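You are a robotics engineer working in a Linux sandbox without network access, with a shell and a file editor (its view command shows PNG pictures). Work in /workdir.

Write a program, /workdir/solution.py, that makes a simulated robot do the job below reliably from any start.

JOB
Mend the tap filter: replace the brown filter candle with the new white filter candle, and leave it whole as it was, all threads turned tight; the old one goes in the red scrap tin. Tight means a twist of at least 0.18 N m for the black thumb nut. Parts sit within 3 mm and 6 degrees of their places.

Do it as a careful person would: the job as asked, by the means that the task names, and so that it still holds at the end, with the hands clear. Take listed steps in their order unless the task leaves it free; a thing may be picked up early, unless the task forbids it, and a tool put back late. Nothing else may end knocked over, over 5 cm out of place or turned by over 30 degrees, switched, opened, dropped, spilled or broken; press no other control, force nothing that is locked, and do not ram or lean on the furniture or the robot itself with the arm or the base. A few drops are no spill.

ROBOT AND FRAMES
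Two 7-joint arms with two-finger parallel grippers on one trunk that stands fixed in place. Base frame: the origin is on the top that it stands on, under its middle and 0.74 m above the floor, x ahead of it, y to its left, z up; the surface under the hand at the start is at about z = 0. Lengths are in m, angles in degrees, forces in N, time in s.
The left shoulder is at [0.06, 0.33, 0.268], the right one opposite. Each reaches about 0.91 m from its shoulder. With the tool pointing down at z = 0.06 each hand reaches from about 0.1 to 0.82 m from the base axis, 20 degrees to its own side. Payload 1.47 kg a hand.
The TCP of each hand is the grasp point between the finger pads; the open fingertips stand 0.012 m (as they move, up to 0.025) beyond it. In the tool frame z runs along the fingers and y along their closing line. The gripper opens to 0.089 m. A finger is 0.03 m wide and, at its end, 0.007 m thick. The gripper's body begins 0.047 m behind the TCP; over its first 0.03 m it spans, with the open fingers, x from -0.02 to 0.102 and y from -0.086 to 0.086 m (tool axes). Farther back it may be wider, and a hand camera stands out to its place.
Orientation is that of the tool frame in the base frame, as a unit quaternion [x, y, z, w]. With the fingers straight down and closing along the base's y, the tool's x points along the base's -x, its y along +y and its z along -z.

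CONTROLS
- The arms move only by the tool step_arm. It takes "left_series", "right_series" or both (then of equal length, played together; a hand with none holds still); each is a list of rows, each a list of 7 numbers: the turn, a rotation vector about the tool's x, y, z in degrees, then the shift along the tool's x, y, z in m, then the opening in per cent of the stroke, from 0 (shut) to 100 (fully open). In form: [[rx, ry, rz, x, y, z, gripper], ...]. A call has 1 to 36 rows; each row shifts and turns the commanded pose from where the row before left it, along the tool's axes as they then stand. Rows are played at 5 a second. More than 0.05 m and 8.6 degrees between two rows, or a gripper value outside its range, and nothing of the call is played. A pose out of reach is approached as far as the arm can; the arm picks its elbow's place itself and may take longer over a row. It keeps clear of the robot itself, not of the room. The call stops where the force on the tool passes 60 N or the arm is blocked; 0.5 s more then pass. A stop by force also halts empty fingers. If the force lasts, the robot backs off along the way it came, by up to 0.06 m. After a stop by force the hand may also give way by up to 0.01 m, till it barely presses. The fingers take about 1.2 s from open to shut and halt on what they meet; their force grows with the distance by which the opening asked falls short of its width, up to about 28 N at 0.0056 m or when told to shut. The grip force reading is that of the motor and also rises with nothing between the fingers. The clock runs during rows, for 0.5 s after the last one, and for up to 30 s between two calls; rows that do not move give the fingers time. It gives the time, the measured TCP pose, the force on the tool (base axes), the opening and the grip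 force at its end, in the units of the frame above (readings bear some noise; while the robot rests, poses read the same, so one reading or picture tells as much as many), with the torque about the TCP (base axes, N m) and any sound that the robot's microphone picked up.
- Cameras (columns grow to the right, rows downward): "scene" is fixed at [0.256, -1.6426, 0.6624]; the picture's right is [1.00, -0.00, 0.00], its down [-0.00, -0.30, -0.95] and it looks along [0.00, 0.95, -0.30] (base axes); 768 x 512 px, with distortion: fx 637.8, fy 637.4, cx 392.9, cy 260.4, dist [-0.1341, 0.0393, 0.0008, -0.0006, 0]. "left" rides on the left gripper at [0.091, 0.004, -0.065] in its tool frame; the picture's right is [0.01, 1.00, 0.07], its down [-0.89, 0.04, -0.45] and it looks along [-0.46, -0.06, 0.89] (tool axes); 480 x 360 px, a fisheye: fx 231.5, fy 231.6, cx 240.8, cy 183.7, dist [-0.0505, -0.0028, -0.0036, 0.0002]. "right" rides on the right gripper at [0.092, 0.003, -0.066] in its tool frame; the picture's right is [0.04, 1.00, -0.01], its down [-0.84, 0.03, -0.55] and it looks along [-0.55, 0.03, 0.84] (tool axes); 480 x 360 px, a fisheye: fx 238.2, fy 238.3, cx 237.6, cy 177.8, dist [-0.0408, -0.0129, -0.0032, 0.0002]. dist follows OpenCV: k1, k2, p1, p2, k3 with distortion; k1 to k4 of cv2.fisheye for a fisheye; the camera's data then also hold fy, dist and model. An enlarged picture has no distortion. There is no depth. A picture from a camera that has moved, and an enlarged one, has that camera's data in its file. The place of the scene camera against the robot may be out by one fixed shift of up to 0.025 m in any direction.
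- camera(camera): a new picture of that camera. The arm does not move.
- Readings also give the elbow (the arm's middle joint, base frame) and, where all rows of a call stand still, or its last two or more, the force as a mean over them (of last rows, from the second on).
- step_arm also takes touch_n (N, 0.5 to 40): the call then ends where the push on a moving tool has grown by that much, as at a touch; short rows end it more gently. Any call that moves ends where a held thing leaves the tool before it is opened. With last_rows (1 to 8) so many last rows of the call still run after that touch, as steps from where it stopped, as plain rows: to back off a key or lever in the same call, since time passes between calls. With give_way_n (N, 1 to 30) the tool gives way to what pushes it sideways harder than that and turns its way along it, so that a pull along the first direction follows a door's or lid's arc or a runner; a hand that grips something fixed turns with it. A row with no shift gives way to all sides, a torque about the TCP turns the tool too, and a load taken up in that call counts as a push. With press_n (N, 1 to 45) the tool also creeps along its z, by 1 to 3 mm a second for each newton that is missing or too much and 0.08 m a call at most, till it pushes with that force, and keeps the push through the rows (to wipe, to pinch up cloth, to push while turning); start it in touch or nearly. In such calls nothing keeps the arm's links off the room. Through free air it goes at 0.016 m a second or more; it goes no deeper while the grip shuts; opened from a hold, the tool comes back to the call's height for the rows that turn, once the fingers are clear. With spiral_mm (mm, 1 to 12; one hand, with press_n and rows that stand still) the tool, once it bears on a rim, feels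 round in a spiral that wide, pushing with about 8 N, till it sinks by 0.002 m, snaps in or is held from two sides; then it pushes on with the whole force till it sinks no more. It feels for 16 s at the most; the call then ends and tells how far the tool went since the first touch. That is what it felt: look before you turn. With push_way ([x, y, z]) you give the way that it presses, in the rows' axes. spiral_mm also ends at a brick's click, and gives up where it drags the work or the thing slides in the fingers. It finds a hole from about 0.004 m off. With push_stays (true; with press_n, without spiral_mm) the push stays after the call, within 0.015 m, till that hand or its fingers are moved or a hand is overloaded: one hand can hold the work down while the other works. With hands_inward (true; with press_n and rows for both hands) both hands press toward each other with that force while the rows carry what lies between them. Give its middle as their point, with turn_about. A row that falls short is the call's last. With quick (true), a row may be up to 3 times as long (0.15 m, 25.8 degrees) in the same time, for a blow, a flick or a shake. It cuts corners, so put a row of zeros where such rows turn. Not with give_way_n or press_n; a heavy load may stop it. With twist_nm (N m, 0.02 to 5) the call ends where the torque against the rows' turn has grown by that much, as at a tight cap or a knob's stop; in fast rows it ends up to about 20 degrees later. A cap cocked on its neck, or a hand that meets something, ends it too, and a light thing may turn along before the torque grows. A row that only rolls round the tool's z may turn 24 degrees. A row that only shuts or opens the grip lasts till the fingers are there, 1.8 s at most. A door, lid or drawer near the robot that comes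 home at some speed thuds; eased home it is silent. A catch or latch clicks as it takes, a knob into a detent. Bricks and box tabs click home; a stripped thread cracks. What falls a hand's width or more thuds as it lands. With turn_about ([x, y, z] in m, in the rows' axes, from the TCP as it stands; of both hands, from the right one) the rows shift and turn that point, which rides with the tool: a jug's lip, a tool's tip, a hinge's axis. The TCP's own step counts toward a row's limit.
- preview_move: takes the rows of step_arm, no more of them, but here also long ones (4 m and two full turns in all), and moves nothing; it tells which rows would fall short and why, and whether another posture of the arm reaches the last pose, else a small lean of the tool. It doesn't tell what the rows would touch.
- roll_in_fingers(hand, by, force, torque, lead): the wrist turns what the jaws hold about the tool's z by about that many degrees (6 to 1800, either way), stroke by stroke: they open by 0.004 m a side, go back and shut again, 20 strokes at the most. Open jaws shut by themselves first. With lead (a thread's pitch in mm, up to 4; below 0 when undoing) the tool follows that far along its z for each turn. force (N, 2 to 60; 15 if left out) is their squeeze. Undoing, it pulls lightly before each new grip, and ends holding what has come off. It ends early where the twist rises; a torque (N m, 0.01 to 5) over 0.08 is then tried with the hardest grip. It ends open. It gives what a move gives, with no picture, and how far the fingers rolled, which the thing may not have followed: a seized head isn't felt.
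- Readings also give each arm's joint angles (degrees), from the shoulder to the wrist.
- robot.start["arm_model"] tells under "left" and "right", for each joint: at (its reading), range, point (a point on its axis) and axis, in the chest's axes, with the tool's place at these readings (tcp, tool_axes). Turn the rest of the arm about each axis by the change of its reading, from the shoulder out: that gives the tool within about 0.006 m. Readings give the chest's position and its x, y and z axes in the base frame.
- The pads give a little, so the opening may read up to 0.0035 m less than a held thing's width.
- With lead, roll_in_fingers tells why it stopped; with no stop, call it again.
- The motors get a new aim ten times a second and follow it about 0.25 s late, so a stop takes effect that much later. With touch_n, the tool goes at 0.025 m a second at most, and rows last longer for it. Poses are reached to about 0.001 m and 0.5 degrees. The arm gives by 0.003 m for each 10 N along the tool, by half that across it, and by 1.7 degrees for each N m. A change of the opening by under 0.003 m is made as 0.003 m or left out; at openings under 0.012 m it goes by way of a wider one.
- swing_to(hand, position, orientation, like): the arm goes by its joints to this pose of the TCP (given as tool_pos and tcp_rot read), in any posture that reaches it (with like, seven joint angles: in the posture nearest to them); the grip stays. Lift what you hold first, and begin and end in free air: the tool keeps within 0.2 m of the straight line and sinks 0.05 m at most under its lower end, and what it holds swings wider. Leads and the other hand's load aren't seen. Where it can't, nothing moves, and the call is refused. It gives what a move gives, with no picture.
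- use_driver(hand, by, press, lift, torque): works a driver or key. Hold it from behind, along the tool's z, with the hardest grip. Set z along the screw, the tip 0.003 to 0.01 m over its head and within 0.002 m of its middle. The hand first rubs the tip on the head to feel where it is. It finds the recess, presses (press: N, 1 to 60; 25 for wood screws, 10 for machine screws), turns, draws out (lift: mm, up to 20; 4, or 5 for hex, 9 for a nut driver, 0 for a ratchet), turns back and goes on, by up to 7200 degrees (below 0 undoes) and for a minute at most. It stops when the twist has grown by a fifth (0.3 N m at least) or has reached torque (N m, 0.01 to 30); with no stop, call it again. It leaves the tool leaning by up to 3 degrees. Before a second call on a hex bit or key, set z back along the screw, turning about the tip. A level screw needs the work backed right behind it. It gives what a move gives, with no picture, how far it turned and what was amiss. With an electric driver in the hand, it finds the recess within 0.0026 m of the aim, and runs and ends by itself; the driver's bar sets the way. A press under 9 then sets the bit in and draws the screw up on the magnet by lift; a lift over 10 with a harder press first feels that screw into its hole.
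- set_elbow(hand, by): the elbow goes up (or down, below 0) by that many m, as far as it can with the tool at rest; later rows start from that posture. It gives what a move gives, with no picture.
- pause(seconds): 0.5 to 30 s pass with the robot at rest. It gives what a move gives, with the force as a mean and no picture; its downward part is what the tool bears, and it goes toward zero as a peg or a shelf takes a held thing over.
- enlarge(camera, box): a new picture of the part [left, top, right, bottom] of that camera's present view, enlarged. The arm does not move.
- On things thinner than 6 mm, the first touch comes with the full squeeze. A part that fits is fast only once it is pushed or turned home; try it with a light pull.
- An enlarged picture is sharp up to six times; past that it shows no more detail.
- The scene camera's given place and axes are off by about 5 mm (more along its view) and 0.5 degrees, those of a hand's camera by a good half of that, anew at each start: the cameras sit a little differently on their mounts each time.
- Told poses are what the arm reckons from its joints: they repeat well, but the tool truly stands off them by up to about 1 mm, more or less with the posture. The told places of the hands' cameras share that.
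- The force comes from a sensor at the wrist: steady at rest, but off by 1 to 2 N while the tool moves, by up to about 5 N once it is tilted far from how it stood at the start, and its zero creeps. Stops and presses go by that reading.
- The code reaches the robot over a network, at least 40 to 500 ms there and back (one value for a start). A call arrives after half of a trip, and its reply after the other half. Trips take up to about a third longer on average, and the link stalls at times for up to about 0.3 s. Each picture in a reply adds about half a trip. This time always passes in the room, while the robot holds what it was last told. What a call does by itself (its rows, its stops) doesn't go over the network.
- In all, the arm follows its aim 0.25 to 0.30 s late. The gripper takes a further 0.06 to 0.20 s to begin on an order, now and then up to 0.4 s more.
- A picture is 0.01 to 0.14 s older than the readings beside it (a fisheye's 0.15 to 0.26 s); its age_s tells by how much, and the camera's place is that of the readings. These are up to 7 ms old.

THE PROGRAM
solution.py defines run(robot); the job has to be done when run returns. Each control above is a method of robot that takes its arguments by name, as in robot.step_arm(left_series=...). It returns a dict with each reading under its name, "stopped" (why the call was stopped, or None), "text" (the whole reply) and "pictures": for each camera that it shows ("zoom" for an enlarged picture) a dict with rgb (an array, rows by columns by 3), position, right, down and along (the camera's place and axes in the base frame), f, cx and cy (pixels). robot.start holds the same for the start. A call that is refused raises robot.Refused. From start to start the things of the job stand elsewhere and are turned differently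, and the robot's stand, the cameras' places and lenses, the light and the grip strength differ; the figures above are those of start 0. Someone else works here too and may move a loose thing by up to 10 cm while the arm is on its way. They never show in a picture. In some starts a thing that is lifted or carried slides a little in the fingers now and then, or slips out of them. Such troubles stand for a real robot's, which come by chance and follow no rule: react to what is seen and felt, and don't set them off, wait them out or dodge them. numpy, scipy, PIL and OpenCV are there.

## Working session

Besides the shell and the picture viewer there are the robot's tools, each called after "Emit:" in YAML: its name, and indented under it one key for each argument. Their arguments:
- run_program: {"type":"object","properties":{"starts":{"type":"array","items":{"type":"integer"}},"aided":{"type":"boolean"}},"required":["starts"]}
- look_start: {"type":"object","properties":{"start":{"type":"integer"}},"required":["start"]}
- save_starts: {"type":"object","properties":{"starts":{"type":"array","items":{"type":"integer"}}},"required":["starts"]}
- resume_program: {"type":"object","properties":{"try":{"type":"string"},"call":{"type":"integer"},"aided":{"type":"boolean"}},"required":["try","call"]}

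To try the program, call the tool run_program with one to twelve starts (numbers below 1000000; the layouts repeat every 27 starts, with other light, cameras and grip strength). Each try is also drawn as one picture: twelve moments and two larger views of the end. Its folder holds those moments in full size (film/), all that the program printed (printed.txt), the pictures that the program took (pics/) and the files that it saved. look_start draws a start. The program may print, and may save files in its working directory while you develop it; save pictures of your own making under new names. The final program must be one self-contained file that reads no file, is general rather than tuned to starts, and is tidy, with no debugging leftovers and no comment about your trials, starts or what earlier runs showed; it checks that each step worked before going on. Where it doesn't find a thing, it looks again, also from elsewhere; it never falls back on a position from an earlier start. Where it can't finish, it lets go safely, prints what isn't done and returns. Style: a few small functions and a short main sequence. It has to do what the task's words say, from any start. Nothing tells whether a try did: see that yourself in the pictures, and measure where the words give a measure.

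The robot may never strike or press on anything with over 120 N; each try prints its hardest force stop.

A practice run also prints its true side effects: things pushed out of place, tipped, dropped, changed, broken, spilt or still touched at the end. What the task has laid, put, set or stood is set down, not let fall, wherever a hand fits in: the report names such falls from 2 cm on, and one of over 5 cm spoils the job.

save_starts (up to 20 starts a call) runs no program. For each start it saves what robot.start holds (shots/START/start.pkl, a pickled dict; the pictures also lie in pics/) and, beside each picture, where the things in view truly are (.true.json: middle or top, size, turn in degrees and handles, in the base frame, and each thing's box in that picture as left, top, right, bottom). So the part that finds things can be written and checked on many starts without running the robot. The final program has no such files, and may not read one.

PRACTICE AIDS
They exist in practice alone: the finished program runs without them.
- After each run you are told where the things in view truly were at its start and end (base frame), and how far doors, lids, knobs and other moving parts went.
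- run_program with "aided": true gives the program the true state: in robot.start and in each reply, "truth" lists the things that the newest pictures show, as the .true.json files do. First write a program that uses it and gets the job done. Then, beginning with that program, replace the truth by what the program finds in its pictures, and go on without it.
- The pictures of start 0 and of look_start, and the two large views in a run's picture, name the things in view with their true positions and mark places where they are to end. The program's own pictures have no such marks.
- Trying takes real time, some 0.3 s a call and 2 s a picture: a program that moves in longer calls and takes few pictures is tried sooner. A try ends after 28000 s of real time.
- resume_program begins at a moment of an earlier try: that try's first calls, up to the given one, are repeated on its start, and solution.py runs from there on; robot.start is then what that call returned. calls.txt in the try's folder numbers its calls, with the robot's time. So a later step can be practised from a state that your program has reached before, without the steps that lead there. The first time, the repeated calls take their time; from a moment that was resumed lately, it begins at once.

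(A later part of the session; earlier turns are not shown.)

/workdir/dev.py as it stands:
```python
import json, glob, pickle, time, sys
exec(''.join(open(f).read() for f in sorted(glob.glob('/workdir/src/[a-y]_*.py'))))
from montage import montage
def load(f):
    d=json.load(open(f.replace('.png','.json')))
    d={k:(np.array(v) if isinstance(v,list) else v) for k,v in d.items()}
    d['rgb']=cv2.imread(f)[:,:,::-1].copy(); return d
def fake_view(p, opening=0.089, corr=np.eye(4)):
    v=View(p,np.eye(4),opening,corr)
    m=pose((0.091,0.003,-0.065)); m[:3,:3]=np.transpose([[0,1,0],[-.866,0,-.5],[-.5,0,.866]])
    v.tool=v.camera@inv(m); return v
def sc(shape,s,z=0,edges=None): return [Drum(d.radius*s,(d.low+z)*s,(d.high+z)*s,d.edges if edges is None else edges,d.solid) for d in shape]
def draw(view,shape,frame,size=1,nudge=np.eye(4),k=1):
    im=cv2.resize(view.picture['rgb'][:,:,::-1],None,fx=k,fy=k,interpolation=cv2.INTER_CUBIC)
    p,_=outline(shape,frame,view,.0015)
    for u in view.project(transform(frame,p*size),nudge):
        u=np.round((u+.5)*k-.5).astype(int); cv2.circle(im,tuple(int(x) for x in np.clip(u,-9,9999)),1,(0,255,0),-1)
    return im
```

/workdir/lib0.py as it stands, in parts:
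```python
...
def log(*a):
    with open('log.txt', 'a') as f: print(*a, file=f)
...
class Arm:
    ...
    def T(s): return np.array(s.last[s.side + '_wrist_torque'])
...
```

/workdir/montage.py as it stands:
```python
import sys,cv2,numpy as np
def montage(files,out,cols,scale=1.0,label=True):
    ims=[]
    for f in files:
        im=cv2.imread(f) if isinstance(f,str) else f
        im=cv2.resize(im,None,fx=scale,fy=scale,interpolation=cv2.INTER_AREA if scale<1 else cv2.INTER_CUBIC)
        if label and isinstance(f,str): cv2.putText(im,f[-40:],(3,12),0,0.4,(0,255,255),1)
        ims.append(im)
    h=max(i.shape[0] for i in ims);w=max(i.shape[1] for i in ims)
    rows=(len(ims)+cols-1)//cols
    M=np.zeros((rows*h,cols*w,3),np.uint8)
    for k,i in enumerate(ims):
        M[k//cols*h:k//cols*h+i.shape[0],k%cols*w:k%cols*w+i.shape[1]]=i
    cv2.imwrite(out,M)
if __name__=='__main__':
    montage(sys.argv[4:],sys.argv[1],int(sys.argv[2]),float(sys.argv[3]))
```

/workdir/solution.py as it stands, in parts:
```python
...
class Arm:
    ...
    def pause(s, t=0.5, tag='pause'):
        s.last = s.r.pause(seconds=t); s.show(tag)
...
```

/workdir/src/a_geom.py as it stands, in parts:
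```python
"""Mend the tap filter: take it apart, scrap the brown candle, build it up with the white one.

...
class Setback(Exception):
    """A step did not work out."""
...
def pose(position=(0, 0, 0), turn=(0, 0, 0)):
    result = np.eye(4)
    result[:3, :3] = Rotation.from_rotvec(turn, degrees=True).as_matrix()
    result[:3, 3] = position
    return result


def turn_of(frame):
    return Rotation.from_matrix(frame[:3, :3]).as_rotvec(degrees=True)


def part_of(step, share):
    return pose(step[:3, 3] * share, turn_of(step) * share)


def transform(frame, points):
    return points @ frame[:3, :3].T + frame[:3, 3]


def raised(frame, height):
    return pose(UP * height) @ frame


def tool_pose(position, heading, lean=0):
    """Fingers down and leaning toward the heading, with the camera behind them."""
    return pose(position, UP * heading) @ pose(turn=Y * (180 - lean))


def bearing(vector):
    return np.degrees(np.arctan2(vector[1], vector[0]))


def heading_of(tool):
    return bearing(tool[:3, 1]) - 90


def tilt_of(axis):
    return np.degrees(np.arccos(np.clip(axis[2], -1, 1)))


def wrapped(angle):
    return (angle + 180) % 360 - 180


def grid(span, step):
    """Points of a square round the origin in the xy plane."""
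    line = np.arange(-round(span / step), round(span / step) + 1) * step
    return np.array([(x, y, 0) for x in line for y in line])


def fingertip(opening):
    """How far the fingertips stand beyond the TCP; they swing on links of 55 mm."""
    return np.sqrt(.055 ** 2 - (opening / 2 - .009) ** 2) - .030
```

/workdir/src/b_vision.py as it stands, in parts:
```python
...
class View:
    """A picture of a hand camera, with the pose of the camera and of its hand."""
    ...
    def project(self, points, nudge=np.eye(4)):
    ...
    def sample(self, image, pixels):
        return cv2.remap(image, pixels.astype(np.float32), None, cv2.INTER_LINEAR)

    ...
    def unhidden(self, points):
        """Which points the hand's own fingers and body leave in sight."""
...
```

```bash
cd /workdir && cat > t2.py <<'E'
from dev import *
CELL=.005
G=np.stack(np.meshgrid(np.arange(0,.95,CELL),np.arange(-.65,.55,CELL),[0.],indexing='ij'),-1)[:,:,0]
def chroma(view,pts):
    rgb=view.sample(cv2.GaussianBlur(view.picture['rgb'],(0,0),1.2),view.project(pts)).astype(float)
    l=np.log(rgb+8)
    return rgb,np.stack([l[...,0]-l[...,1],l[...,1]-l[...,2],l.mean(-1)],-1)
ims=[]
for d in sorted(glob.glob('runs/007*')):
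    tr,data=pickle.load(open(d+'/survey.pkl','rb')); T={t['name']:t for t in tr}
    for _,_,t2 in data: T.update({t['name']:t for t in t2})
    views=[fake_view(p) for _,p,_ in data]
    row=[]
    for v in views[1::2]:
        rgb,c=chroma(v,G)
        ok=v.unhidden(G)&(rgb.max(-1)>20)
        near=ok&(norm(G[...,:2]-T['blue filter foot']['centre'][:2],axis=-1)<.25)&(c[...,0]+c[...,1]>.2)
        w=np.median(c[near],0)
        tin=ok&(norm(G[...,:2]-T['red scrap tin']['centre'][:2],axis=-1)<.045)
        brd=ok&(norm(G[...,:2]-T['candle board']['centre'][:2],axis=-1)<.05)
        lf=ok&(norm(G[...,:2]-T['tap filter leaflet']['centre'][:2],axis=-1)<.09)
        print(d[-7:],'wood',w.round(2),'mad',np.median(abs(c[near]-w),0).round(3),'tin',np.median(c[tin],0).round(2) if tin.any() else '','board',np.median(c[brd],0).round(2),'leaf',np.median(c[lf],0).round(2))
E
python3 t2.py
```

```text
start12 wood [0.25 0.7  4.64] mad [0.032 0.064 0.129] tin [1.03 0.21 4.6 ] board [0.11 0.35 5.09] leaf [-0.04  0.03  5.25]
start12 wood [0.27 0.52 4.78] mad [0.031 0.036 0.117] tin [0.38 0.06 5.18] board [0.12 0.28 5.22] leaf [-0.    0.06  5.36]
start13 wood [0.31 0.16 4.43] mad [0.024 0.012 0.155] tin [1.33 0.15 4.11] board [0.16 0.47 4.94] leaf [0.   0.12 5.15]
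start13 wood [0.37 0.19 4.28] mad [0.022 0.013 0.13 ] tin [1.6  0.07 3.97] board [0.22 0.59 4.7 ] leaf [0.01 0.15 5.15]
start15 wood [0.45 0.06 4.19] mad [0.025 0.017 0.153] tin [1.36 0.32 3.94] board [0.25 0.28 4.84] leaf [ 0.06 -0.01  5.19]
start15 wood [0.37 0.16 4.26] mad [0.026 0.014 0.159] tin [1.34 0.69 3.89] board [0.13 0.4  5.01] leaf [-0.04  0.09  5.23]
start18 wood [0.29 0.26 4.32] mad [0.017 0.024 0.152] tin [1.4  0.06 4.15] board [0.22 0.3  5.  ] leaf [ 0.04 -0.02  5.16]
start18 wood [0.27 0.35 4.65] mad [0.019 0.018 0.139] tin [1.08 0.   4.7 ] board [0.14 0.38 5.28] leaf [-0.    0.09  5.35]
start21 wood [0.51 0.71 4.1 ] mad [0.033 0.064 0.156] tin [1.55 0.47 3.8 ] board [0.24 0.52 4.89] leaf [0.06 0.15 5.27]
start21 wood [0.43 0.74 4.04] mad [0.035 0.078 0.225] tin [1.37 0.75 3.79] board [0.14 0.46 4.91] leaf [0.01 0.09 5.1 ]
start23 wood [0.27 0.17 4.37] mad [0.021 0.013 0.121] tin [1.2  0.32 3.95] board [0.14 0.34 4.83] leaf [-0.04  0.07  5.13]
start23 wood [0.41 0.12 4.38] mad [0.021 0.014 0.148] tin [1.45 0.22 3.9 ] board [0.3  0.33 4.83] leaf [0.06 0.01 5.25]
_start3 wood [0.48 0.22 4.45] mad [0.03  0.016 0.169] tin [1.57 0.31 3.9 ] board [0.26 0.46 5.04] leaf [0.07 0.13 5.3 ]
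_start3 wood [0.48 0.21 4.44] mad [0.024 0.017 0.153] tin [1.19 0.38 4.22] board [0.26 0.42 4.92] leaf [0.1  0.07 5.26]Traceback (most recent call last):
  File "/workdir/t2.py", line 19, in <module>
    tin=ok&(norm(G[...,:2]-T['red scrap tin']['centre'][:2],axis=-1)<.045)
                           ~^^^^^^^^^^^^^^^^^
KeyError: 'red scrap tin'
```

```bash
cd /workdir && cat > src/c_table.py <<'E'
CELL = .005
CELLS = np.stack(np.meshgrid(np.arange(0, 1, CELL), np.arange(-.7, .55, CELL), [0.], indexing="ij"), -1)[:, :, 0]


def table_colours(view, height):
    """Masks over CELLS, taken at that height: in sight, like the table's wood, and red."""
    points = CELLS + UP * height
    rgb = view.sample(cv2.GaussianBlur(view.picture["rgb"], (0, 0), 1.2), view.project(points))
    seen = view.unhidden(points) & (rgb.max(axis=2) > 14)
    red_green, green_blue = np.moveaxis(-np.diff(np.log(rgb + 8.), axis=2), 2, 0)
    hue, depth = bearing((red_green, green_blue)), np.hypot(red_green, green_blue)
    steep = norm(points[..., :2] - view.camera[:2, 3], axis=2) < 1.5 * view.camera[2, 3]
    warm = seen & steep & (red_green > .12) & (red_green < .8) & (green_blue > -.05)
    wood = seen & steep & warm.any()
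    if warm.any():
        wood &= (abs(hue - np.median(hue[warm])) < 12) & (abs(depth / np.median(depth[warm]) - 1) < .5)
    return seen, wood, seen & (red_green > .75) & (hue < 36) & ~wood


def find_tin(view, table):
    """The middle of the red patch that has the size of the scrap tin, or None."""
    seen, _, red = table_colours(view, table + .02)
    patches, count = ndimage.label(ndimage.binary_closing(red, iterations=2))
    cut_off = ndimage.binary_dilation(ndimage.binary_opening(~seen, iterations=2), iterations=2, border_value=1)
    for index in range(1, count + 1):
        middle, sides, _ = cv2.minAreaRect(CELLS[patches == index][:, :2].astype(np.float32))
        if .09 < min(sides) < .14 and .125 < max(sides) < .185 and not cut_off[patches == index].any():
            return np.array([*middle, table])
    return None


def distance_to(mask):
    return ndimage.distance_transform_edt(~mask) * CELL


def cell_of(point):
    index = np.round((point[:2] - CELLS[0, 0, :2]) / CELL).astype(int)
    return tuple(np.clip(index, 0, np.array(CELLS.shape[:2]) - 1))


def cells_near(point, radius):
    return norm(CELLS[..., :2] - point[:2], axis=2) < radius


E
cat > t2.py <<'E'
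from dev import *
ims=[]
for d in sorted(glob.glob('runs/007*')):
    tr,data=pickle.load(open(d+'/survey.pkl','rb')); T={t['name']:t for t in tr}
    views=[fake_view(p) for _,p,_ in data]
    tins=[find_tin(v,-.004) for v in views]
    print(d,[None if t is None else ((t[:2]-T['scrap']['top'][:2])*1000).round().tolist() for t in tins])
    wood=np.sum([ndimage.binary_opening(ndimage.binary_closing(table_colours(v,-.004)[1]),iterations=2) for v in views],0)
    free=wood>0
    known=cells_near(np.array(T['scrap']['top']),.1)|cells_near(np.array(T['blue filter foot']['centre']),.09)|cells_near(np.array(T['white filter candle']['centre']),.06)
    tall=distance_to(distance_to(free|known)>.06)<.06
    im=np.zeros(free.shape+(3,),np.uint8); im[...,1]=np.minimum(255,wood*50+free*50); im[tall]=(0,0,200); im[known,0]=120
    lf=T['tap filter leaflet']; box=transform(pose(lf['centre'],UP*lf['yaw']),np.array([[-.21,-.096,0],[.21,-.096,0],[.21,.096,0],[-.21,.096,0]]))
    cv2.polylines(im,[np.array([cell_of(p)[::-1] for p in box]).astype(np.int32)],True,(255,255,255))
    ims.append(im[::-1,::-1].copy())
montage(ims,'v/a.png',4,1.6)
E
python3 t2.py
```

```text
runs/007_start12 [None, [-3.0, -3.0], None, [1.0, -5.0]]
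runs/007_start13 [[-2.0, -4.0], [-3.0, -4.0], [3.0, 6.0], None]
runs/007_start15 [None, None, [-1.0, -0.0], [-4.0, 6.0]]
runs/007_start18 [None, [-3.0, -4.0], None, [1.0, -1.0]]
runs/007_start21 [[2.0, -6.0], None, None, None]
runs/007_start23 [[5.0, -2.0], None, [3.0, 3.0], None]
runs/007_start3 [None, [-1.0, -4.0], [3.0, 2.0], [-7.0, -3.0]]
runs/007_start7 [[-3.0, -5.0], None, None, None]
```

View /workdir/v/a.png

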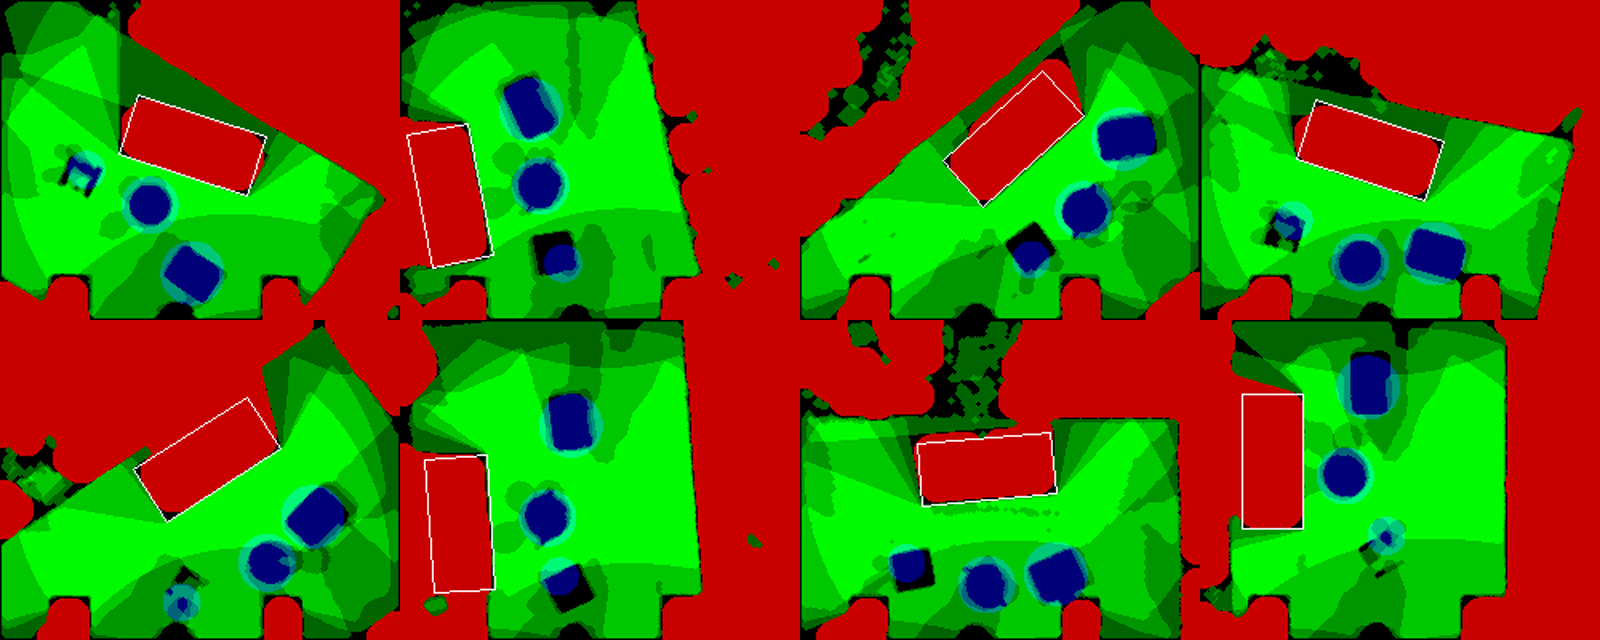

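```bash
cd /workdir && cat > src/d_hand.py <<'E'
# ---------------------------------------------------------------- one arm

class Hand:
    """Moves one arm and works its camera. aim is the commanded pose, load the part held, hold its pose in the tool."""

    def __init__(self, robot, side):
        self.robot, self.side, self.reading = robot, side, robot.start
        self.sense = 1 if side == "left" else -1
        self.shoulder = np.add(robot.start["chest position"], robot.start["arm_model"][side]["point"][0])
        self.aim, self.opening, self.resting = self.tool, STROKE, False
        self.load, self.hold, self.correction = None, None, np.eye(4)
        self.first_view = self.view(robot.start["pictures"][side])

    def read(self, name):
        return np.array(self.reading[f"{self.side}_{name}"])

    @property
    def tool(self):
        return pose(self.read("tool_pos"), Rotation.from_quat(self.read("tcp_rot")).as_rotvec(degrees=True))

    @property
    def wrist(self):
        """The last joint's angle, counted like a heading."""
        return self.sense * self.read("joint angles")[6]

    def to_flange(self, tool):
        return transform(tool, -.247 * UP) - self.shoulder

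    def wrist_at(self, tool):
        return wrapped(heading_of(tool) - bearing(self.to_flange(tool)) - 180)

    def strain(self, tool):
        """A cost of a pose: about 1 where the arm is nearly stretched, folded or wound up."""
        span = self.to_flange(tool)
        along = span @ tool[:3, 2]
        stretch = np.hypot(along, np.sqrt(span @ span - along ** 2) - .076)
        return (max(stretch - .57, .22 - stretch, 0) / .06) ** 4 + (self.wrist_at(tool) / 160) ** 8

    def play(self, steps, **options):
        """Play steps, given in the tool's frame. True if the call was stopped."""
        for first in range(0, len(steps), 36):
            chunk = steps[first:first + 36]
            percent = 100 * np.clip(self.opening / STROKE, 0, 1)
            rows = [np.r_[turn_of(step), step[:3, 3], percent].round(6).tolist() for step in chunk]
            self.reading = self.robot.step_arm(**{f"{self.side}_series": rows}, **options)
            self.aim = np.linalg.multi_dot([self.aim, *chunk])
            error = inv(self.aim) @ self.tool
            astray = self.reading["stopped"] or norm(error[:3, 3]) > .004 or norm(turn_of(error)) > 2
            self.aim = self.aim @ part_of(error, 1 if astray else .25)
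            if self.load and self.read("grip_width") < self.load.width - .005:
                lost, self.load = self.load, None
                lost.frame, lost.astray = self.tool @ self.hold, True
                raise Setback(f"the {lost.name} left the fingers")
            if self.reading["stopped"]:
                return True
        return False

    def follow(self, poses, pace=.04, **options):
        """Go through the poses along straight lines, by at most pace a row. True if stopped."""
        steps, here = [], self.aim
        for target in poses:
            start, whole = here, inv(here) @ target
            count = int(max(norm(whole[:3, 3]) / pace, norm(turn_of(whole)) / 8.4)) + 1
            for share in np.arange(1, count + 1) / count:
                steps.append(inv(here) @ start @ part_of(whole, share))
                here = here @ steps[-1]
        return self.play(steps, **options)

    def move(self, *poses, pace=.04):
        if self.follow(poses, pace) or norm((self.tool - poses[-1])[:3, 3]) > .015:
            raise Setback(f"the {self.side} arm did not get where it was sent")

    def feel(self, target, force=4, pace=.005):
        """Go slowly toward the target. True if something was touched on the way."""
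        return self.follow([target], pace, touch_n=force)

    def roll(self, angle, lead=0, pace=23.9, **options):
        """Turn about the fingers' axis, clockwise from above, and advance by lead a turn."""
        count = int(abs(angle) / pace) + 1
        return self.play([pose(UP * lead * angle / count / 360, UP * angle / count)] * count, **options)

    def jaws(self, opening):
        self.opening = opening
        self.play([np.eye(4)])

    def grip(self, part):
        self.jaws(part.width - .01)
        if abs(self.read("grip_width") - part.width) > .004:
            raise Setback(f"the fingers did not get hold of the {part.name}")

    def release(self):
        part, self.load = self.load, None
        part.frame = self.tool @ self.hold
        self.jaws(part.width + .02)

    def overhead(self, direction, wrist=0):
        """A pose high above the table, in that direction from the shoulder."""
        return tool_pose(transform(pose(self.shoulder, UP * direction), np.array([.28, 0, .1])), direction + 180 + wrist)

    def swing(self, target):
        """Go by the joints, with the elbow up, from one high pose to another."""
        like = [-self.sense * bearing(self.to_flange(target)), -30, 0, 110, 0, 95, self.sense * self.wrist_at(target)]
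        self.reading = self.robot.swing_to(hand=self.side, position=target[:3, 3].tolist(), like=np.array(like).tolist(),
                                           orientation=Rotation.from_matrix(target[:3, :3]).as_quat().tolist())
        self.aim, self.resting = self.tool, False

    def view(self, picture):
        return View(picture, self.tool, self.read("grip_width"), self.correction)

    def look(self):
        self.reading = self.robot.pause(seconds=.5)
        return self.view(self.robot.camera(camera=self.side)["pictures"][self.side])

    def close_up(self, shape, frame):
        """An enlarged view of a shape at that pose."""
        corners = np.array([(x * (drum.radius + .004), y * (drum.radius + .004), z) for drum in shape
                            for x, y in ((1, 0), (0, 1), (-1, 0), (0, -1), *product((-.7, .7), repeat=2))
                            for z in (drum.low, drum.high)])
        pixels = self.first_view.project(transform(self.first_view.tool @ inv(self.tool) @ frame, corners))
        size = self.first_view.size
        half = np.clip(np.ptp(pixels, axis=0).max() / 2 + 8, 50, size.min() / 2 - 1)
        middle = np.clip((pixels.min(axis=0) + pixels.max(axis=0)) / 2, half, size - half)
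        box = np.r_[middle - half, middle + half].astype(int).tolist()
        return self.view(self.robot.enlarge(camera=self.side, box=box)["pictures"]["zoom"])


def hand_balls(opening):
    """The hand as balls (x, y, z, radius) in the tool's frame: fingers, knuckles, body, wrist and camera."""
    balls = [(0, 0, z, .048) for z in (-.09, -.14, -.19, -.24)] + [(.088, 0, -.07, .025), (.06, 0, -.1, .03)]
    for side in (-1, 1):
        balls += [(0, side * (opening / 2 + .002), fingertip(opening) - .015, .015),
                  (0, side * (opening / 2 + .025), -.045, .022)]
    return np.array(balls)


def lift_needed(tool, balls, obstacles, margin):
    """How far the balls would have to rise to clear the obstacles, which are posts (x, y, top, radius)."""
    centres = transform(tool, balls[:, :3])
    gaps = norm(centres[:, None, :2] - obstacles[:, :2], axis=2) - balls[:, 3:] - obstacles[:, 3]
    return np.where(gaps < margin, obstacles[:, 2] + margin - centres[:, 2:] + balls[:, 3:], 0).max(initial=0)


E
cat > src/e_job.py <<'E'
# ---------------------------------------------------------------- the bench and what is on it

def sized(shape, scale, lift=0):
    return [drum._replace(radius=drum.radius * scale, low=drum.low * scale + lift, high=drum.high * scale + lift)
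            for drum in shape]


class Part:
    """A part of the filter: its seat's height on the foot, and the width and height at which the fingertips take it."""

    def __init__(self, name, shape, seat, width, fingers):
        self.name, self.shape, self.seat, self.width, self.fingers = name, shape, seat, width, fingers
        self.frame, self.astray = None, False

    def rescale(self, scale):
        self.shape = sized(self.shape, scale)
        self.seat, self.width, self.fingers = self.seat * scale, self.width * scale, self.fingers * scale

    @property
    def radius(self):
        return max(drum.radius for drum in self.shape)

    @property
    def height(self):
        return max(drum.high for drum in self.shape)

    def hold(self, lean=0):
        """Its pose in the tool when it is taken from above."""
        return inv(tool_pose(UP * (self.fingers + fingertip(self.width)), 0, lean))


SURVEY = [("left", (.48, .05, .42), 15, 0), ("left", (.28, .12, .42), 20, -15),
          ("right", (.48, -.28, .42), 190, -20), ("right", (.28, -.14, .42), -20, -15)]
SECOND_SURVEY = [("left", (.40, .28, .42), 190, -15), ("left", (.38, -.02, .42), 180, -15),
                 ("right", (.50, -.10, .42), -15, -10), ("right", (.36, -.36, .42), 90, -25)]


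class Bench:
    """Knows where things are, finds them again, and takes the hands among them."""

    def __init__(self, robot):
        self.hands = {side: Hand(robot, side) for side in ("left", "right")}
        self.old = Part("brown candle", CANDLE, .037, .035, .070)
        self.new = Part("white candle", CANDLE, .037, .035, .070)
        self.tube = Part("clear tube", TUBE, .031, .0555, .080)
        self.lid = Part("lid", LID, .129, .031, .016)
        self.nut = Part("thumb nut", NUT, .153, .0255, .0035)
        self.parts = [self.old, self.new, self.tube, self.lid, self.nut]
        self.stack = [self.old, self.tube, self.lid, self.nut]
        self.foot, self.scale = pose(), 1
        self.tin = self.board = self.free = self.tall = None

    @property
    def table(self):
        return self.foot[2, 3]

    def other(self, hand):
        return next(each for each in self.hands.values() if each is not hand)

    def frame_of(self, part):
        return raised(self.foot, part.seat) if part in self.stack else part.frame

    def filter_shape(self):
        """The foot with the parts on it, less the edges that are faint or whose height is unsure."""
        shape = sized(FOOT, self.scale)
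        for part in self.stack:
            plain = part is self.lid or (part is self.stack[-1] and part is not self.nut)
            shape += [drum._replace(edges=drum.edges * plain) for drum in sized(part.shape, 1, part.seat)]
        return shape

    # ---- getting about

    def obstacles(self, but=()):
        """Posts (x, y, top, radius) for all but the given parts: the robot's own, the things', the unknown ground."""
        posts = [(0, 0, .1, .07), (-.01, 0, .35, .03), (*self.foot[:2, 3], .03, .09),
                 (*self.tin[:2], .03, .1), (*self.board[:2], .02, .13)]
        posts += [(*hand.shoulder[:2], .35, .1) for hand in self.hands.values()]
        if not set(but) & {*self.stack, "rod"}:
            posts.append((*self.foot[:2, 3], ROD_TOP * self.scale, .03))
        for part in self.parts:
            if part not in (*self.stack, *but):
                ends = transform(part.frame, np.outer([0, .5, 1], UP * part.height))
                posts += [(x, y, max(z - self.table, 2 * part.radius), part.radius) for x, y, z in ends]
        unknown = CELLS[::4, ::4][self.tall[::4, ::4]]
        return np.vstack([posts, np.c_[unknown + UP * .27, np.full(len(unknown), .01)]]) + (0, 0, self.table, 0)

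    def travel(self, hand, target):
        """Go to the target round the shoulder, the mast and the other hand, and over all else."""
        balls, start = hand_balls(hand.opening), hand.aim
        if hand.load:
            ends = transform(hand.hold, np.outer([hand.load.radius, hand.load.height], UP))
            balls = np.vstack([balls, np.c_[ends, [hand.load.radius] * 2]])
        turn = (hand.wrist_at(target) - hand.wrist
                + wrapped(bearing(hand.to_flange(target)) - bearing(hand.to_flange(start))))
        turn += wrapped(heading_of(target) - heading_of(start) - turn)
        lean = turn_of(inv(pose(turn=UP * turn) @ start) @ target)
        ends, obstacles = np.array([start[:3, 3], target[:3, 3]]), self.obstacles([hand.load])
        path = []
        for share in np.linspace(0, 1, int(max(norm(ends[1] - ends[0]) / .03, np.hypot(turn, norm(lean)) / 8)) + 2):
            point = ends[0] + (ends[1] - ends[0]) * share
            for centre, berth in ((self.other(hand).aim[:2, 3], .25), (0, .18), (hand.shoulder[:2], .26)):
                usual = np.interp(share, (0, 1), norm(ends[:, :2] - centre, axis=1))
                wanted = min(berth, usual + .2 * norm(ends[1] - ends[0]) * np.sin(np.pi * share))
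                point[:2] = centre + (point[:2] - centre) * max(1, wanted / norm(point[:2] - centre))
            path.append(pose(point, UP * turn * share) @ pose(turn=turn_of(start)) @ pose(turn=lean * share))
        lifts = ndimage.maximum_filter1d([lift_needed(tool, balls, obstacles, .015) for tool in path], 3)
        hand.move(*map(raised, path, lifts), target, pace=.048)

    def gate(self, hand, tool):
        """The high pose by which the hand comes to a place on the bench or leaves it."""
        for direction in np.linspace(bearing(hand.to_flange(tool)), 60 * hand.sense, 12):
            gate = hand.overhead(direction, np.clip(hand.wrist_at(tool), -140, 140))
            if norm((gate - self.other(hand).aim)[:2, 3]) > .33 and norm(gate[:2, 3]) > .2:
                break
        return gate

    def rest(self, hand):
        if not hand.resting:
            if hand.aim[2, 3] < .35:
                self.travel(hand, self.gate(hand, hand.aim))
            hand.swing(hand.overhead(60 * hand.sense))
            hand.resting = True

    def bring(self, hand, target, alone=True):
        if alone:
            self.rest(self.other(hand))
        if hand.resting:
            hand.swing(self.gate(hand, target))
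        self.travel(hand, target)

    def stance(self, hand, frame, hold, opening, lift, but):
        """The cost and the tool pose of the best way to have a part at that pose, turned anyhow about its axis."""
        balls, obstacles, options = hand_balls(opening), self.obstacles(but), [(np.inf, None)]
        for spin in range(0, 360, 15):
            tool = frame @ pose(turn=UP * spin) @ inv(hold)
            cost = (hand.strain(tool) + hand.strain(raised(tool, lift)) + abs(hand.wrist_at(tool) - hand.wrist) / 2000
                    + sum(weight * (lift_needed(tool, balls, obstacles, margin) > 0)
                          for margin, weight in ((0, 20), (.012, 2), (.03, .2))))
            options.append((cost, tool))
        return min(options, key=lambda option: option[0])

    # ---- finding

    def survey(self):
        """Look over the table from above for the filter, the white candle, the tin and free room."""
        for hand in sorted(self.hands.values(), key=lambda hand: -hand.sense * hand.aim[1, 3]):
            hand.move(raised(hand.aim, max(.38 - hand.aim[2, 3], 0)))
            self.rest(hand)
        views = []
        for outlooks in (SURVEY, SECOND_SURVEY):
            for side, *place in outlooks:
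                self.rest(self.other(self.hands[side]))
                self.hands[side].swing(tool_pose(*place))
                views.append(self.hands[side].look())
            if self.read_survey(views):
                return
        raise Setback("the filter, the white candle and the tin were not all found")

    def read_survey(self, views):
        self.free = np.any([ndimage.binary_opening(ndimage.binary_closing(table_colours(view, 0)[1]), iterations=2)
                            for view in views], axis=0)
        places = [place for place in CELLS[16:160:12, 8::12].reshape(-1, 3) if self.free[cells_near(place, .09)].any()]
        score, self.foot = search(views, self.filter_shape(), [pose(place) for place in places], grid(.03, .003))
        tins = [tin for tin in (find_tin(view, 0) for view in views) if tin is not None]
        if score < .55 or not tins:
            return False
        self.tin = min(tins, key=lambda tin: norm(tin - self.foot[:3, 3]))
        known = self.free | cells_near(self.tin, .1) | cells_near(self.foot[:3, 3], .09)
        self.tall = distance_to(distance_to(known) > .075) < .075
        room = distance_to(self.tall | cells_near(self.foot[:3, 3], .04)) > .035
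        frames = [pose(place + UP * .006) for place in places if room[cell_of(place)]]
        score, self.new.frame = search(views, CANDLE, frames, grid(.03, .003))
        self.board = self.new.frame[:3, 3]
        return score > .55

    def measure(self, hand, doubt):
        """Look at the filter from several sides: for its place and size, and for how the camera sits on the hand."""
        views, outward = [], bearing(self.foot[:3, 3] - hand.shoulder)
        hand.opening = STROKE
        for wrist, lean, height in ((120, 0, .27), (40, -25, .21), (-40, 10, .215), (-120, 0, .215)):
            options = [tool_pose(self.foot[:3, 3] + UP * height, outward + 180 + wrist, lean * share) for share in (1, .5, 0)]
            self.bring(hand, min(options, key=lambda tool: max(hand.strain(tool), .5)))
            self.spot_filter(hand)
            views.append(hand.close_up(self.filter_shape(), self.foot))
        found = fit(views, self.filter_shape(), self.foot, [.005] * 3, scale=doubt, camera=(.003, .3), reach=.006)
        if found.support < .4:
            raise Setback("the filter could not be measured")
        self.foot, self.scale, hand.correction = found.frame, self.scale * found.scale, hand.correction @ found.correction
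        for part in self.parts:
            part.rescale(found.scale)

    def spot_filter(self, hand):
        """Find the filter roughly in a whole picture, in case it has been moved."""
        view = hand.look()
        for span in (0, .12):
            frames = [pose(shift + UP * rise) @ self.foot for shift in grid(span, .03) for rise in (-.005, 0, .005)]
            score, frame = search([view], self.filter_shape(), frames, grid(.015, .0015))
            if score > .5:
                self.foot = pose((*frame[:2, 3], self.table))
                return
        raise Setback("the filter is not in sight")

    def locate_filter(self, hand):
        """Measure where the filter stands. Gives how far that is from where it was thought to be."""
        before = self.foot
        self.spot_filter(hand)
        shape = self.filter_shape()
        found = fit([hand.close_up(shape, self.foot)], shape, self.foot, (.003, .003, 0))
        if found.support < .35:
            raise Setback("the filter does not look as it should")
        self.foot = found.frame
        return norm((self.foot - before)[:3, 3])

    def locate(self, hand, part):
        """Measure where a part stands. Gives how far that is from where it was thought to be."""
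        if part in self.stack:
            return self.locate_filter(hand)
        before, view = part.frame, hand.look()
        for span in (0, .12):
            _, frame = search([view], part.shape, [pose(shift) @ before for shift in grid(span, .03)], grid(.015, .0015))
            found = fit([hand.close_up(part.shape, frame)], part.shape, frame, (.003, .003, .0003))
            if found.support > .45:
                part.frame = found.frame
                return norm((part.frame - before)[:3, 3])
        part.astray = True
        raise Setback(f"the {part.name} is not where it was")

    def check_hold(self, hand, view):
        """Measure how the part sits in the fingers, where it can slide and swivel."""
        part = hand.load
        frames = [hand.tool @ pose(UP * .012, Y * angle) @ pose(UP * -.012) @ hand.hold for angle in range(-15, 16, 3)]
        shifts = grid(.009, .001)[:, [0, 2, 1]] @ hand.tool[:3, :3].T
        _, moved = search([view], part.shape, frames, shifts)
        view = hand.close_up(part.shape, moved)
        found = max((fit([view], part.shape, frame, (.002, .0003, .002), tilt=(.3, 3), reach=.0015)
                     for frame in (hand.tool @ hand.hold, moved)), key=lambda found: found.support)
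        if found.support > .3:
            hand.hold = inv(hand.tool) @ found.frame


# ---------------------------------------------------------------- handling

def clearance(bench, part):
    """How far a part has to rise to come off the rod, or else off its peg or the table."""
    return ROD_TOP * bench.scale - part.seat + .016 if part in bench.stack else .035


def choose_hand(bench, part, goal, leans=(0,)):
    """The hand and the hold that suit both the part's place and its goal best."""
    options, fitting = [], norm((goal - bench.foot)[:2, 3]) < .01
    for hand, lean in product(bench.hands.values(), leans):
        hold, opening = part.hold(lean), part.width + .02
        cost = (bench.stance(hand, bench.frame_of(part), hold, opening, clearance(bench, part), [part])[0]
                + bench.stance(hand, goal, hold, opening, .2 - part.seat if fitting else .04, [part, "rod"])[0])
        options.append((cost + abs(lean) / 60 + .2 * hand.resting, hand, hold))
    return min(options, key=lambda option: option[0])


def reach_for(bench, hand, part, hold, alone=True):
    """Bring the open fingers over the part and look at it. Gives the pose for gripping it."""
    hand.opening = part.width + .02
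    for _ in range(4):
        frame = bench.frame_of(part)
        grasp = bench.stance(hand, frame, hold, hand.opening, clearance(bench, part), [part])[1]
        top = bench.table + ROD_TOP * bench.scale if part in bench.stack else frame[2, 3] + part.height
        bench.bring(hand, raised(grasp, top + .045 - grasp[2, 3]), alone)
        if bench.locate(hand, part) < .012:
            return bench.frame_of(part) @ inv(frame) @ grasp
    raise Setback(f"the {part.name} does not stay in one place")


def close_in(hand, grasp):
    hand.move(raised(grasp, hand.aim[2, 3] - grasp[2, 3]))
    if hand.feel(grasp) and hand.tool[2, 3] > grasp[2, 3] + .003:
        raise Setback("the fingers met something on their way down")


def lift_out(bench, hand, part, hold):
    rise = clearance(bench, part)
    hand.load, hand.hold = part, hold
    if part in bench.stack:
        bench.stack.remove(part)
    hand.move(raised(hand.aim, .003), raised(hand.aim, rise), pace=.015)


def pick(bench, hand, part, hold):
    close_in(hand, reach_for(bench, hand, part, hold))
    hand.grip(part)
    lift_out(bench, hand, part, hold)


def hover(bench, hand, place, height, but=()):
    """Carry the held part, upright, to that height over a place, and look."""
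    tool = bench.stance(hand, pose(place), hand.hold, hand.load.width + .02, height, [hand.load, *but])[1]
    bench.bring(hand, raised(tool, height))
    view = hand.look()
    bench.check_hold(hand, view)
    return view


def upright_at(hand, place):
    """The tool pose, nearest to the present one, that has the held part standing at a place."""
    return pose(place, UP * heading_of(hand.aim @ hand.hold)) @ inv(hand.hold)


def lower(hand, target, force=4):
    """Lower the held part till it bears. Gives how far above the target that was."""
    if not hand.feel(raised(target, .007), force):
        hand.feel(raised(target, -.012), force, pace=.002)
    return hand.tool[2, 3] - target[2, 3]


def set_down(hand, place):
    part, target = hand.load, upright_at(hand, place)
    hand.move(raised(target, hand.aim[2, 3] - target[2, 3]))
    if lower(hand, target) > .007:
        hand.move(raised(hand.aim, .03))
        return False
    hand.release()
    part.frame = pose(place)
    hand.move(raised(hand.aim, .04))
    return True


def parking_place(bench, part):
    """A free spot near the filter that a hand reaches with ease."""
    taken = ~bench.free | cells_near(bench.foot[:3, 3], .09) | cells_near(bench.tin, .09) | cells_near(bench.board, .12)
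    for other in bench.parts:
        if other is not part and other not in bench.stack:
            taken |= cells_near(other.frame[:3, 3], .045)
    cost = (norm(CELLS - bench.foot[:3, 3], axis=2) + 20 * np.maximum(.05 - distance_to(taken), 0)
            + 2 * np.maximum(.1 - distance_to(bench.tall | cells_near(np.zeros(2), .08)), 0))
    for hand in bench.hands.values():
        if not hand.resting:
            cost += 10 * np.maximum(abs(norm(CELLS[..., :2] - hand.shoulder[:2], axis=2) - .45) - .17, 0)
    return CELLS[np.unravel_index(cost.argmin(), cost.shape)] + UP * bench.table


def park(bench, hand):
    for _ in range(4):
        place = parking_place(bench, hand.load)
        seen, wood, _ = table_colours(hover(bench, hand, place, .045), bench.table)
        if wood[cells_near(place, .04) & seen].mean() > .3 and set_down(hand, place):
            return
        bench.free &= ~cells_near(place, .04)
    raise Setback(f"there is no room for the {hand.load.name}")


def put_in_tin(bench, hand):
    for _ in range(4):
        view = hover(bench, hand, bench.tin, .06)
        if set_down(hand, bench.tin * (1, 1, 0) + UP * (bench.table + .004)):
            return
    raise Setback("the brown candle could not be stood in the tin")


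def put_on_rod(bench, hand):
    """Thread the held part onto the rod and lower it to its seat; the nut, to where its thread begins."""
    part = hand.load
    seat = part.seat + THREAD * (part is bench.nut)
    depth = ROD_TOP * bench.scale - seat
    for _ in range(4):
        hover(bench, hand, bench.foot[:3, 3] + UP * seat, depth + .035, ["rod"])
        if bench.locate_filter(hand) > .012:
            continue
        target = upright_at(hand, bench.foot[:3, 3] + UP * seat)
        hand.move(raised(target, depth + .008))
        if not hand.feel(raised(target, depth - .004), pace=.002) and lower(hand, target, 6) < .003:
            hand.release()
            bench.stack.append(part)
            hand.move(raised(hand.aim, bench.table + ROD_TOP * bench.scale + .05 - hand.aim[2, 3]))
            return
        hand.move(raised(target, depth + .016), pace=.015)
    raise Setback(f"the {part.name} would not go onto the rod")


# ---------------------------------------------------------------- the thumb nut

PITCH, THREAD, TIGHT = .00125, .008, .28


def nut_hand(bench):
    """The hand that can best spin above the filter."""
    def cost(hand):
        away = bench.foot[:3, 3] - hand.shoulder
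        return (hand.strain(tool_pose(bench.foot[:3, 3] + UP * .22, bearing(away) + 180))
                + norm(away[:2]) + 100 * max(.25 - norm(away[:2]), 0))
    return min(bench.hands.values(), key=cost)


def steadying_pose(bench, hand):
    """A pose with the shut fingertips on the foot and the hand leaning away from the rod."""
    balls, obstacles = hand_balls(0)[:6], bench.obstacles(["rod"])
    home, options = bearing(hand.shoulder - bench.foot[:3, 3]), []
    for aside, roll in product(range(-40, 141, 10), (-90, 90)):
        side = home - hand.sense * aside
        spot = transform(bench.foot @ pose(turn=UP * side), np.array([.044, 0, FOOT_TOP]) * bench.scale)
        tool = tool_pose(spot + UP * .004, side + 180, 40) @ pose(-UP * fingertip(0), UP * roll)
        cost = (hand.strain(tool) + hand.strain(raised(tool, .04)) + abs(aside - 20) / 200
                + sum(weight * (lift_needed(tool, balls, obstacles, margin) > 0) for margin, weight in ((0, 20), (.02, 1))))
        options.append((cost, tool))
    return min(options, key=lambda option: option[0])[1]


def steady(bench, helper, worker):
    """Press the foot onto the table, so that it does not turn with the nut."""
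    helper.opening = 0
    for _ in range(3):
        target = steadying_pose(bench, helper)
        bench.bring(helper, raised(target, .01) @ pose(UP * -.04), alone=False)
        if bench.locate_filter(worker) < .002:
            helper.move(raised(target, .012))
            if helper.feel(raised(target, -.012), pace=.003) and abs(helper.tool[2, 3] - target[2, 3]) < .008:
                helper.play([np.eye(4)] * 6, press_n=20, push_stays=True, push_way=(-helper.tool[2, :3]).tolist())
                return
    raise Setback("the foot could not be held down")


def unsteady(bench, helper):
    helper.move(raised(helper.aim, .015), raised(helper.aim, .03) @ pose(UP * -.04))
    bench.rest(helper)


def take_nut(bench):
    """Set one hand's open fingers round the nut, with the other hand holding the foot."""
    worker = nut_hand(bench)
    grasp = inv(bench.foot) @ reach_for(bench, worker, bench.nut, bench.nut.hold())
    grasp[:2, 3] = 0
    steady(bench, bench.other(worker), worker)
    return worker, bench.foot @ grasp


def regrip(hand, nut, wrist):
    hand.jaws(nut.width + .008)
    hand.roll(hand.wrist - wrist)
    hand.grip(nut)


def unscrew(bench):
    worker, grasp = take_nut(bench)
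    close_in(worker, grasp)
    for stroke in range(14):
        regrip(worker, bench.nut, -145)
        worker.roll(-300, PITCH)
        before = worker.aim
        if stroke > 3:
            if not worker.feel(raised(before, .004), pace=.001):
                break
            worker.move(before)
    else:
        raise Setback("the nut would not come off")
    unsteady(bench, bench.other(worker))
    lift_out(bench, worker, bench.nut, bench.nut.hold())
    park(bench, worker)


def tighten(bench):
    worker, grasp = take_nut(bench)
    close_in(worker, raised(grasp, THREAD))
    for stroke in range(12):
        regrip(worker, bench.nut, 145)
        if worker.roll(300, PITCH, 23.9 if stroke < 6 else 10, twist_nm=.12):
            break
    regrip(worker, bench.nut, 60)
    for _ in range(20):
        worker.roll(3, pace=1.6)
    worker.jaws(.045)
    worker.move(raised(worker.aim, .05))
    unsteady(bench, bench.other(worker))


# ---------------------------------------------------------------- the job

def take_off(bench, part):
    _, hand, hold = choose_hand(bench, part, pose(parking_place(bench, part)))
    pick(bench, hand, part, hold)
    park(bench, hand)


def scrap(bench, part):
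    _, hand, hold = choose_hand(bench, part, pose(bench.tin), (0, -20, -35, -45))
    pick(bench, hand, part, hold)
    put_in_tin(bench, hand)


def put_back(bench, part):
    _, hand, hold = choose_hand(bench, part, raised(bench.foot, part.seat))
    pick(bench, hand, part, hold)
    put_on_rod(bench, hand)


def run(robot):
    bench = Bench(robot)
    bench.survey()
    worker = nut_hand(bench)
    bench.measure(bench.other(worker), .03)
    bench.measure(worker, .003)
    persist(bench, unscrew)
    for part in (bench.lid, bench.tube):
        persist(bench, take_off, part)
    persist(bench, scrap, bench.old)
    for part in (bench.new, bench.tube, bench.lid, bench.nut):
        persist(bench, put_back, part)
    persist(bench, tighten)
    for hand in bench.hands.values():
        bench.rest(hand)
E
cat > src/z_dev.py <<'E'


# ================================================================ DEV ONLY
import pickle as _pk, time as _time, traceback as _tb
_D = dict(calls=0, truth={}, bench=None, n=0, clock=0)
_NAMES = {'brown candle': 'brown filter candle', 'white candle': 'white filter candle', 'clear tube': 'clear filter tube', 'lid': 'blue filter lid', 'thumb nut': 'black thumb nut'}
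def _log(*a):
    with open('log.txt', 'a') as f: print(*a, file=f)
def _mm(v): return (np.array(v) * 1000).round(1).tolist()
class _Robot:
    def __init__(s, r):
        s.r, s.start, s.Refused = r, r.start, r.Refused
        s.note(r.start)
    def note(s, rep):
        for t in rep.get('truth') or []:
            o = _D['truth'].get(t['name'])
            if 'centre' in t and o and (norm(np.subtract(o['centre'], t['centre'])) > .0025 or abs(o['tilt'] - t['tilt']) > 1 or ('foot' in t['name'] and abs(o['yaw'] - t['yaw']) > 1)):
                _log('  T', t['name'], o['centre'], '->', t['centre'], 'yaw', t['yaw'], 'tilt', t['tilt'])
            _D['truth'][t['name']] = t
    def __getattr__(s, name):
        def call(**kw):
            try: rep = getattr(s.r, name)(**kw)
            except s.r.Refused as e:
                _log('!! REFUSED', name, e); raise
            _D['calls'] += 1; _D['clock'] = rep.get('clock', _D['clock'])
            if name in ('step_arm', 'swing_to', 'roll_in_fingers'):
                k = kw.get('hand') or ('left' if 'left_series' in kw else 'right')
                tool = pose(rep[k + '_tool_pos'], Rotation.from_quat(rep[k + '_tcp_rot']).as_rotvec(degrees=True))
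                o = {a: b for a, b in kw.items() if a in ('touch_n', 'twist_nm', 'press_n', 'spiral_mm')}
                ex = [l[:150] for l in rep['text'].split('\n') if not l.startswith(('left_', 'right_', 'chest', 'clock', 'right joints', 'left joints', 'stopped in', 'stops so'))]
                _log('   c%d' % _D['calls'], 't%.0f' % rep['clock'], k[0], name[:5], len(kw.get(k + '_series', [])), *o.items(), rep[k + '_tool_pos'], 'h%.0f l%.1f' % (heading_of(tool), 180 - tilt_of(tool[:3, 2])), 'F', rep[k + '_force'], 'Tz', rep[k + '_wrist_torque'][2], 'w', rep[k + '_grip_width'], 'j', np.round(rep[k + '_joint angles']).astype(int).tolist(), ('STOP ' + rep['stopped'][11:90]) if rep['stopped'] else '', *(['EXTRA'] + ex if ex else []))
            if name in ('camera', 'enlarge'): s.note(rep)
            return rep
        return call
def _pack(v):
    p = dict(v.picture); p['rgb'] = cv2.imencode('.jpg', p['rgb'], [cv2.IMWRITE_JPEG_QUALITY, 97, cv2.IMWRITE_JPEG_SAMPLING_FACTOR, cv2.IMWRITE_JPEG_SAMPLING_FACTOR_444])[1]
    return dict(picture=p, tool=v.tool, opening=v.opening, camera=v.camera)
def _dump(kind, **kw):
    _D['n'] += 1
    with open('data.pkl', 'ab') as f: _pk.dump(dict(kind=kind, n=_D['n'], call=_D['calls'], truth=dict(_D['truth']), ctx=_D.get('ctx'), **kw), f)
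    return _D['n']
_fit, _search = fit, search
def fit(views, shape, frame, *a, **kw):
    r = _fit(views, shape, frame, *a, **kw)
    n = _dump('fit', views=[_pack(v) for v in views], shape=[tuple(d) for d in shape], frame=frame, a=a, kw=kw, result=tuple(r))
    _log('  fit#%d' % n, 'support %.2f' % r.support, 'moved', _mm((r.frame - frame)[:3, 3]), *(['scale %.4f' % r.scale, 'cam', _mm(r.correction[:3, 3]), turn_of(r.correction).round(2)] if 'camera' in kw else []))
    return r
def search(views, shape, frames, shifts):
    r = _search(views, shape, frames, shifts)
    n = _dump('search', views=[_pack(v) for v in views], shape=[tuple(d) for d in shape], frames=np.array(frames, 'f'), shifts=shifts.astype('f'), result=r)
    _log('  search#%d' % n, len(frames), 'score %.2f' % r[0], _mm(r[1][:3, 3]))
    return r
def _cmp(part, frame):
    t = _D['truth'].get(_NAMES[part.name])
    return ('err', _mm(transform(frame, UP * part.height / 2) - t['centre']), 'tilt %.1f' % tilt_of(frame[:3, 2]), 'true', t['tilt']) if t else ()
def _cmpfoot(b):
    t = _D['truth'].get('blue filter foot')
    return ('err', _mm(b.foot[:3, 3] - [*t['centre'][:2], t['foot_top_z'][0]]), 'scale %.3f true %.3f' % (b.scale, sum(t['size']) / .472)) if t else (_mm(b.foot[:3, 3]), '%.3f' % b.scale)
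def _wrap(owner, name, after=None, head=False):
    f = owner[name] if isinstance(owner, dict) else getattr(owner, name)
    def g(*a, **kw):
        tag = ' '.join([name] + [getattr(x, 'name', None) or getattr(x, 'side', '') for x in a if isinstance(x, (Part, Hand))])
        if head: _log('#' * head, tag, 'c%d t%.0f' % (_D['calls'], _D['clock']))
        old = _D.get('ctx'); _D['ctx'] = tag + ''.join(' ' + x.load.name for x in a if isinstance(x, Hand) and x.load)
        try: r = f(*a, **kw)
        finally: _D['ctx'] = old
        if after: _log(' =', tag, *after(r, *a))
        return r
    g.__name__, g.__doc__ = f.__name__, f.__doc__
    if isinstance(owner, dict): owner[name] = g
    else: setattr(owner, name, g)
_wrap(Bench, 'measure', lambda r, b, *a: _cmpfoot(b), 2)
_wrap(Bench, 'survey', lambda r, b: (*_cmpfoot(b), *_cmp(b.new, b.new.frame), b.tin, _D['truth'].get('scrap', {}).get('top')), 2)
_wrap(Bench, 'locate_filter', lambda r, b, h: _cmpfoot(b))
_wrap(Bench, 'locate', lambda r, b, h, p: _cmp(p, b.frame_of(p)))
_wrap(Bench, 'check_hold', lambda r, b, h, *a: (h.load.name, 'hold', _mm(h.hold[:3, 3]), 'axis', np.degrees(h.hold[:2, 2]).round(1), *_cmp(h.load, h.tool @ h.hold)))
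_wrap(globals(), 'lower', lambda r, *a: ['%.1f' % (r * 1000)])
_wrap(globals(), 'choose_hand', lambda r, *a: ['%.2f' % r[0], r[1].side, 'lean %.0f' % (180 - tilt_of(r[2][:3, 2]))])
for _n in 'unscrew tighten take_off scrap put_back'.split(): _wrap(globals(), _n, head=2)
for _n in 'park put_in_tin put_on_rod steady unsteady'.split(): _wrap(globals(), _n, head=1)
_run = run
def run(robot):
    t = _time.time()
    try: _run(_Robot(robot))
    except Exception as e:
        _log('!! CRASH', _tb.format_exc()); print('CRASH', repr(e))
    _log('END real %.0f s cpu %.0f' % (_time.time() - t, _time.process_time()))
E
cat > src/zz_tmp.py <<'E'
def persist(bench, step, *args):
    for _ in range(4):
        try:
            return step(bench, *args)
        except Setback as e:
            _log('!! SETBACK', e)
            for h in bench.hands.values():
                if h.resting: continue
                if h.load: raise
                if h.opening == 0: unsteady(bench, h); continue
                h.look()
                h.jaws(.08); h.move(raised(h.aim, max(0, .27 - h.aim[2, 3])))
                h.robot.pause(seconds=2); h.look()
            for p in bench.parts:
                if p.astray:
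                    t = _D['truth'][_NAMES[p.name]]; _log('!! ASTRAY', t)
                    if t['tilt'] > 10: raise
                    p.astray = False
                    p.frame = pose([*t['centre'][:2], t['foot_top_z'][0]])
                    if norm((p.frame - bench.foot)[:2, 3]) < .008: bench.stack.append(p)
E
cat > build.sh <<'E'
#!/bin/bash
cd /workdir
if [ "$1" = final ]; then cat src/[a-y]_*.py > solution.py; else cat src/[a-y]_*.py src/z_dev.py $@ > solution.py; fi
python3 -c "import ast;ast.parse(open('solution.py').read());exec(open('solution.py').read())"; wc -l solution.py; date
E
chmod +x build.sh; ./build.sh src/zz_tmp.py
```

```text
1066 solution.py
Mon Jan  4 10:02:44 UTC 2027
```

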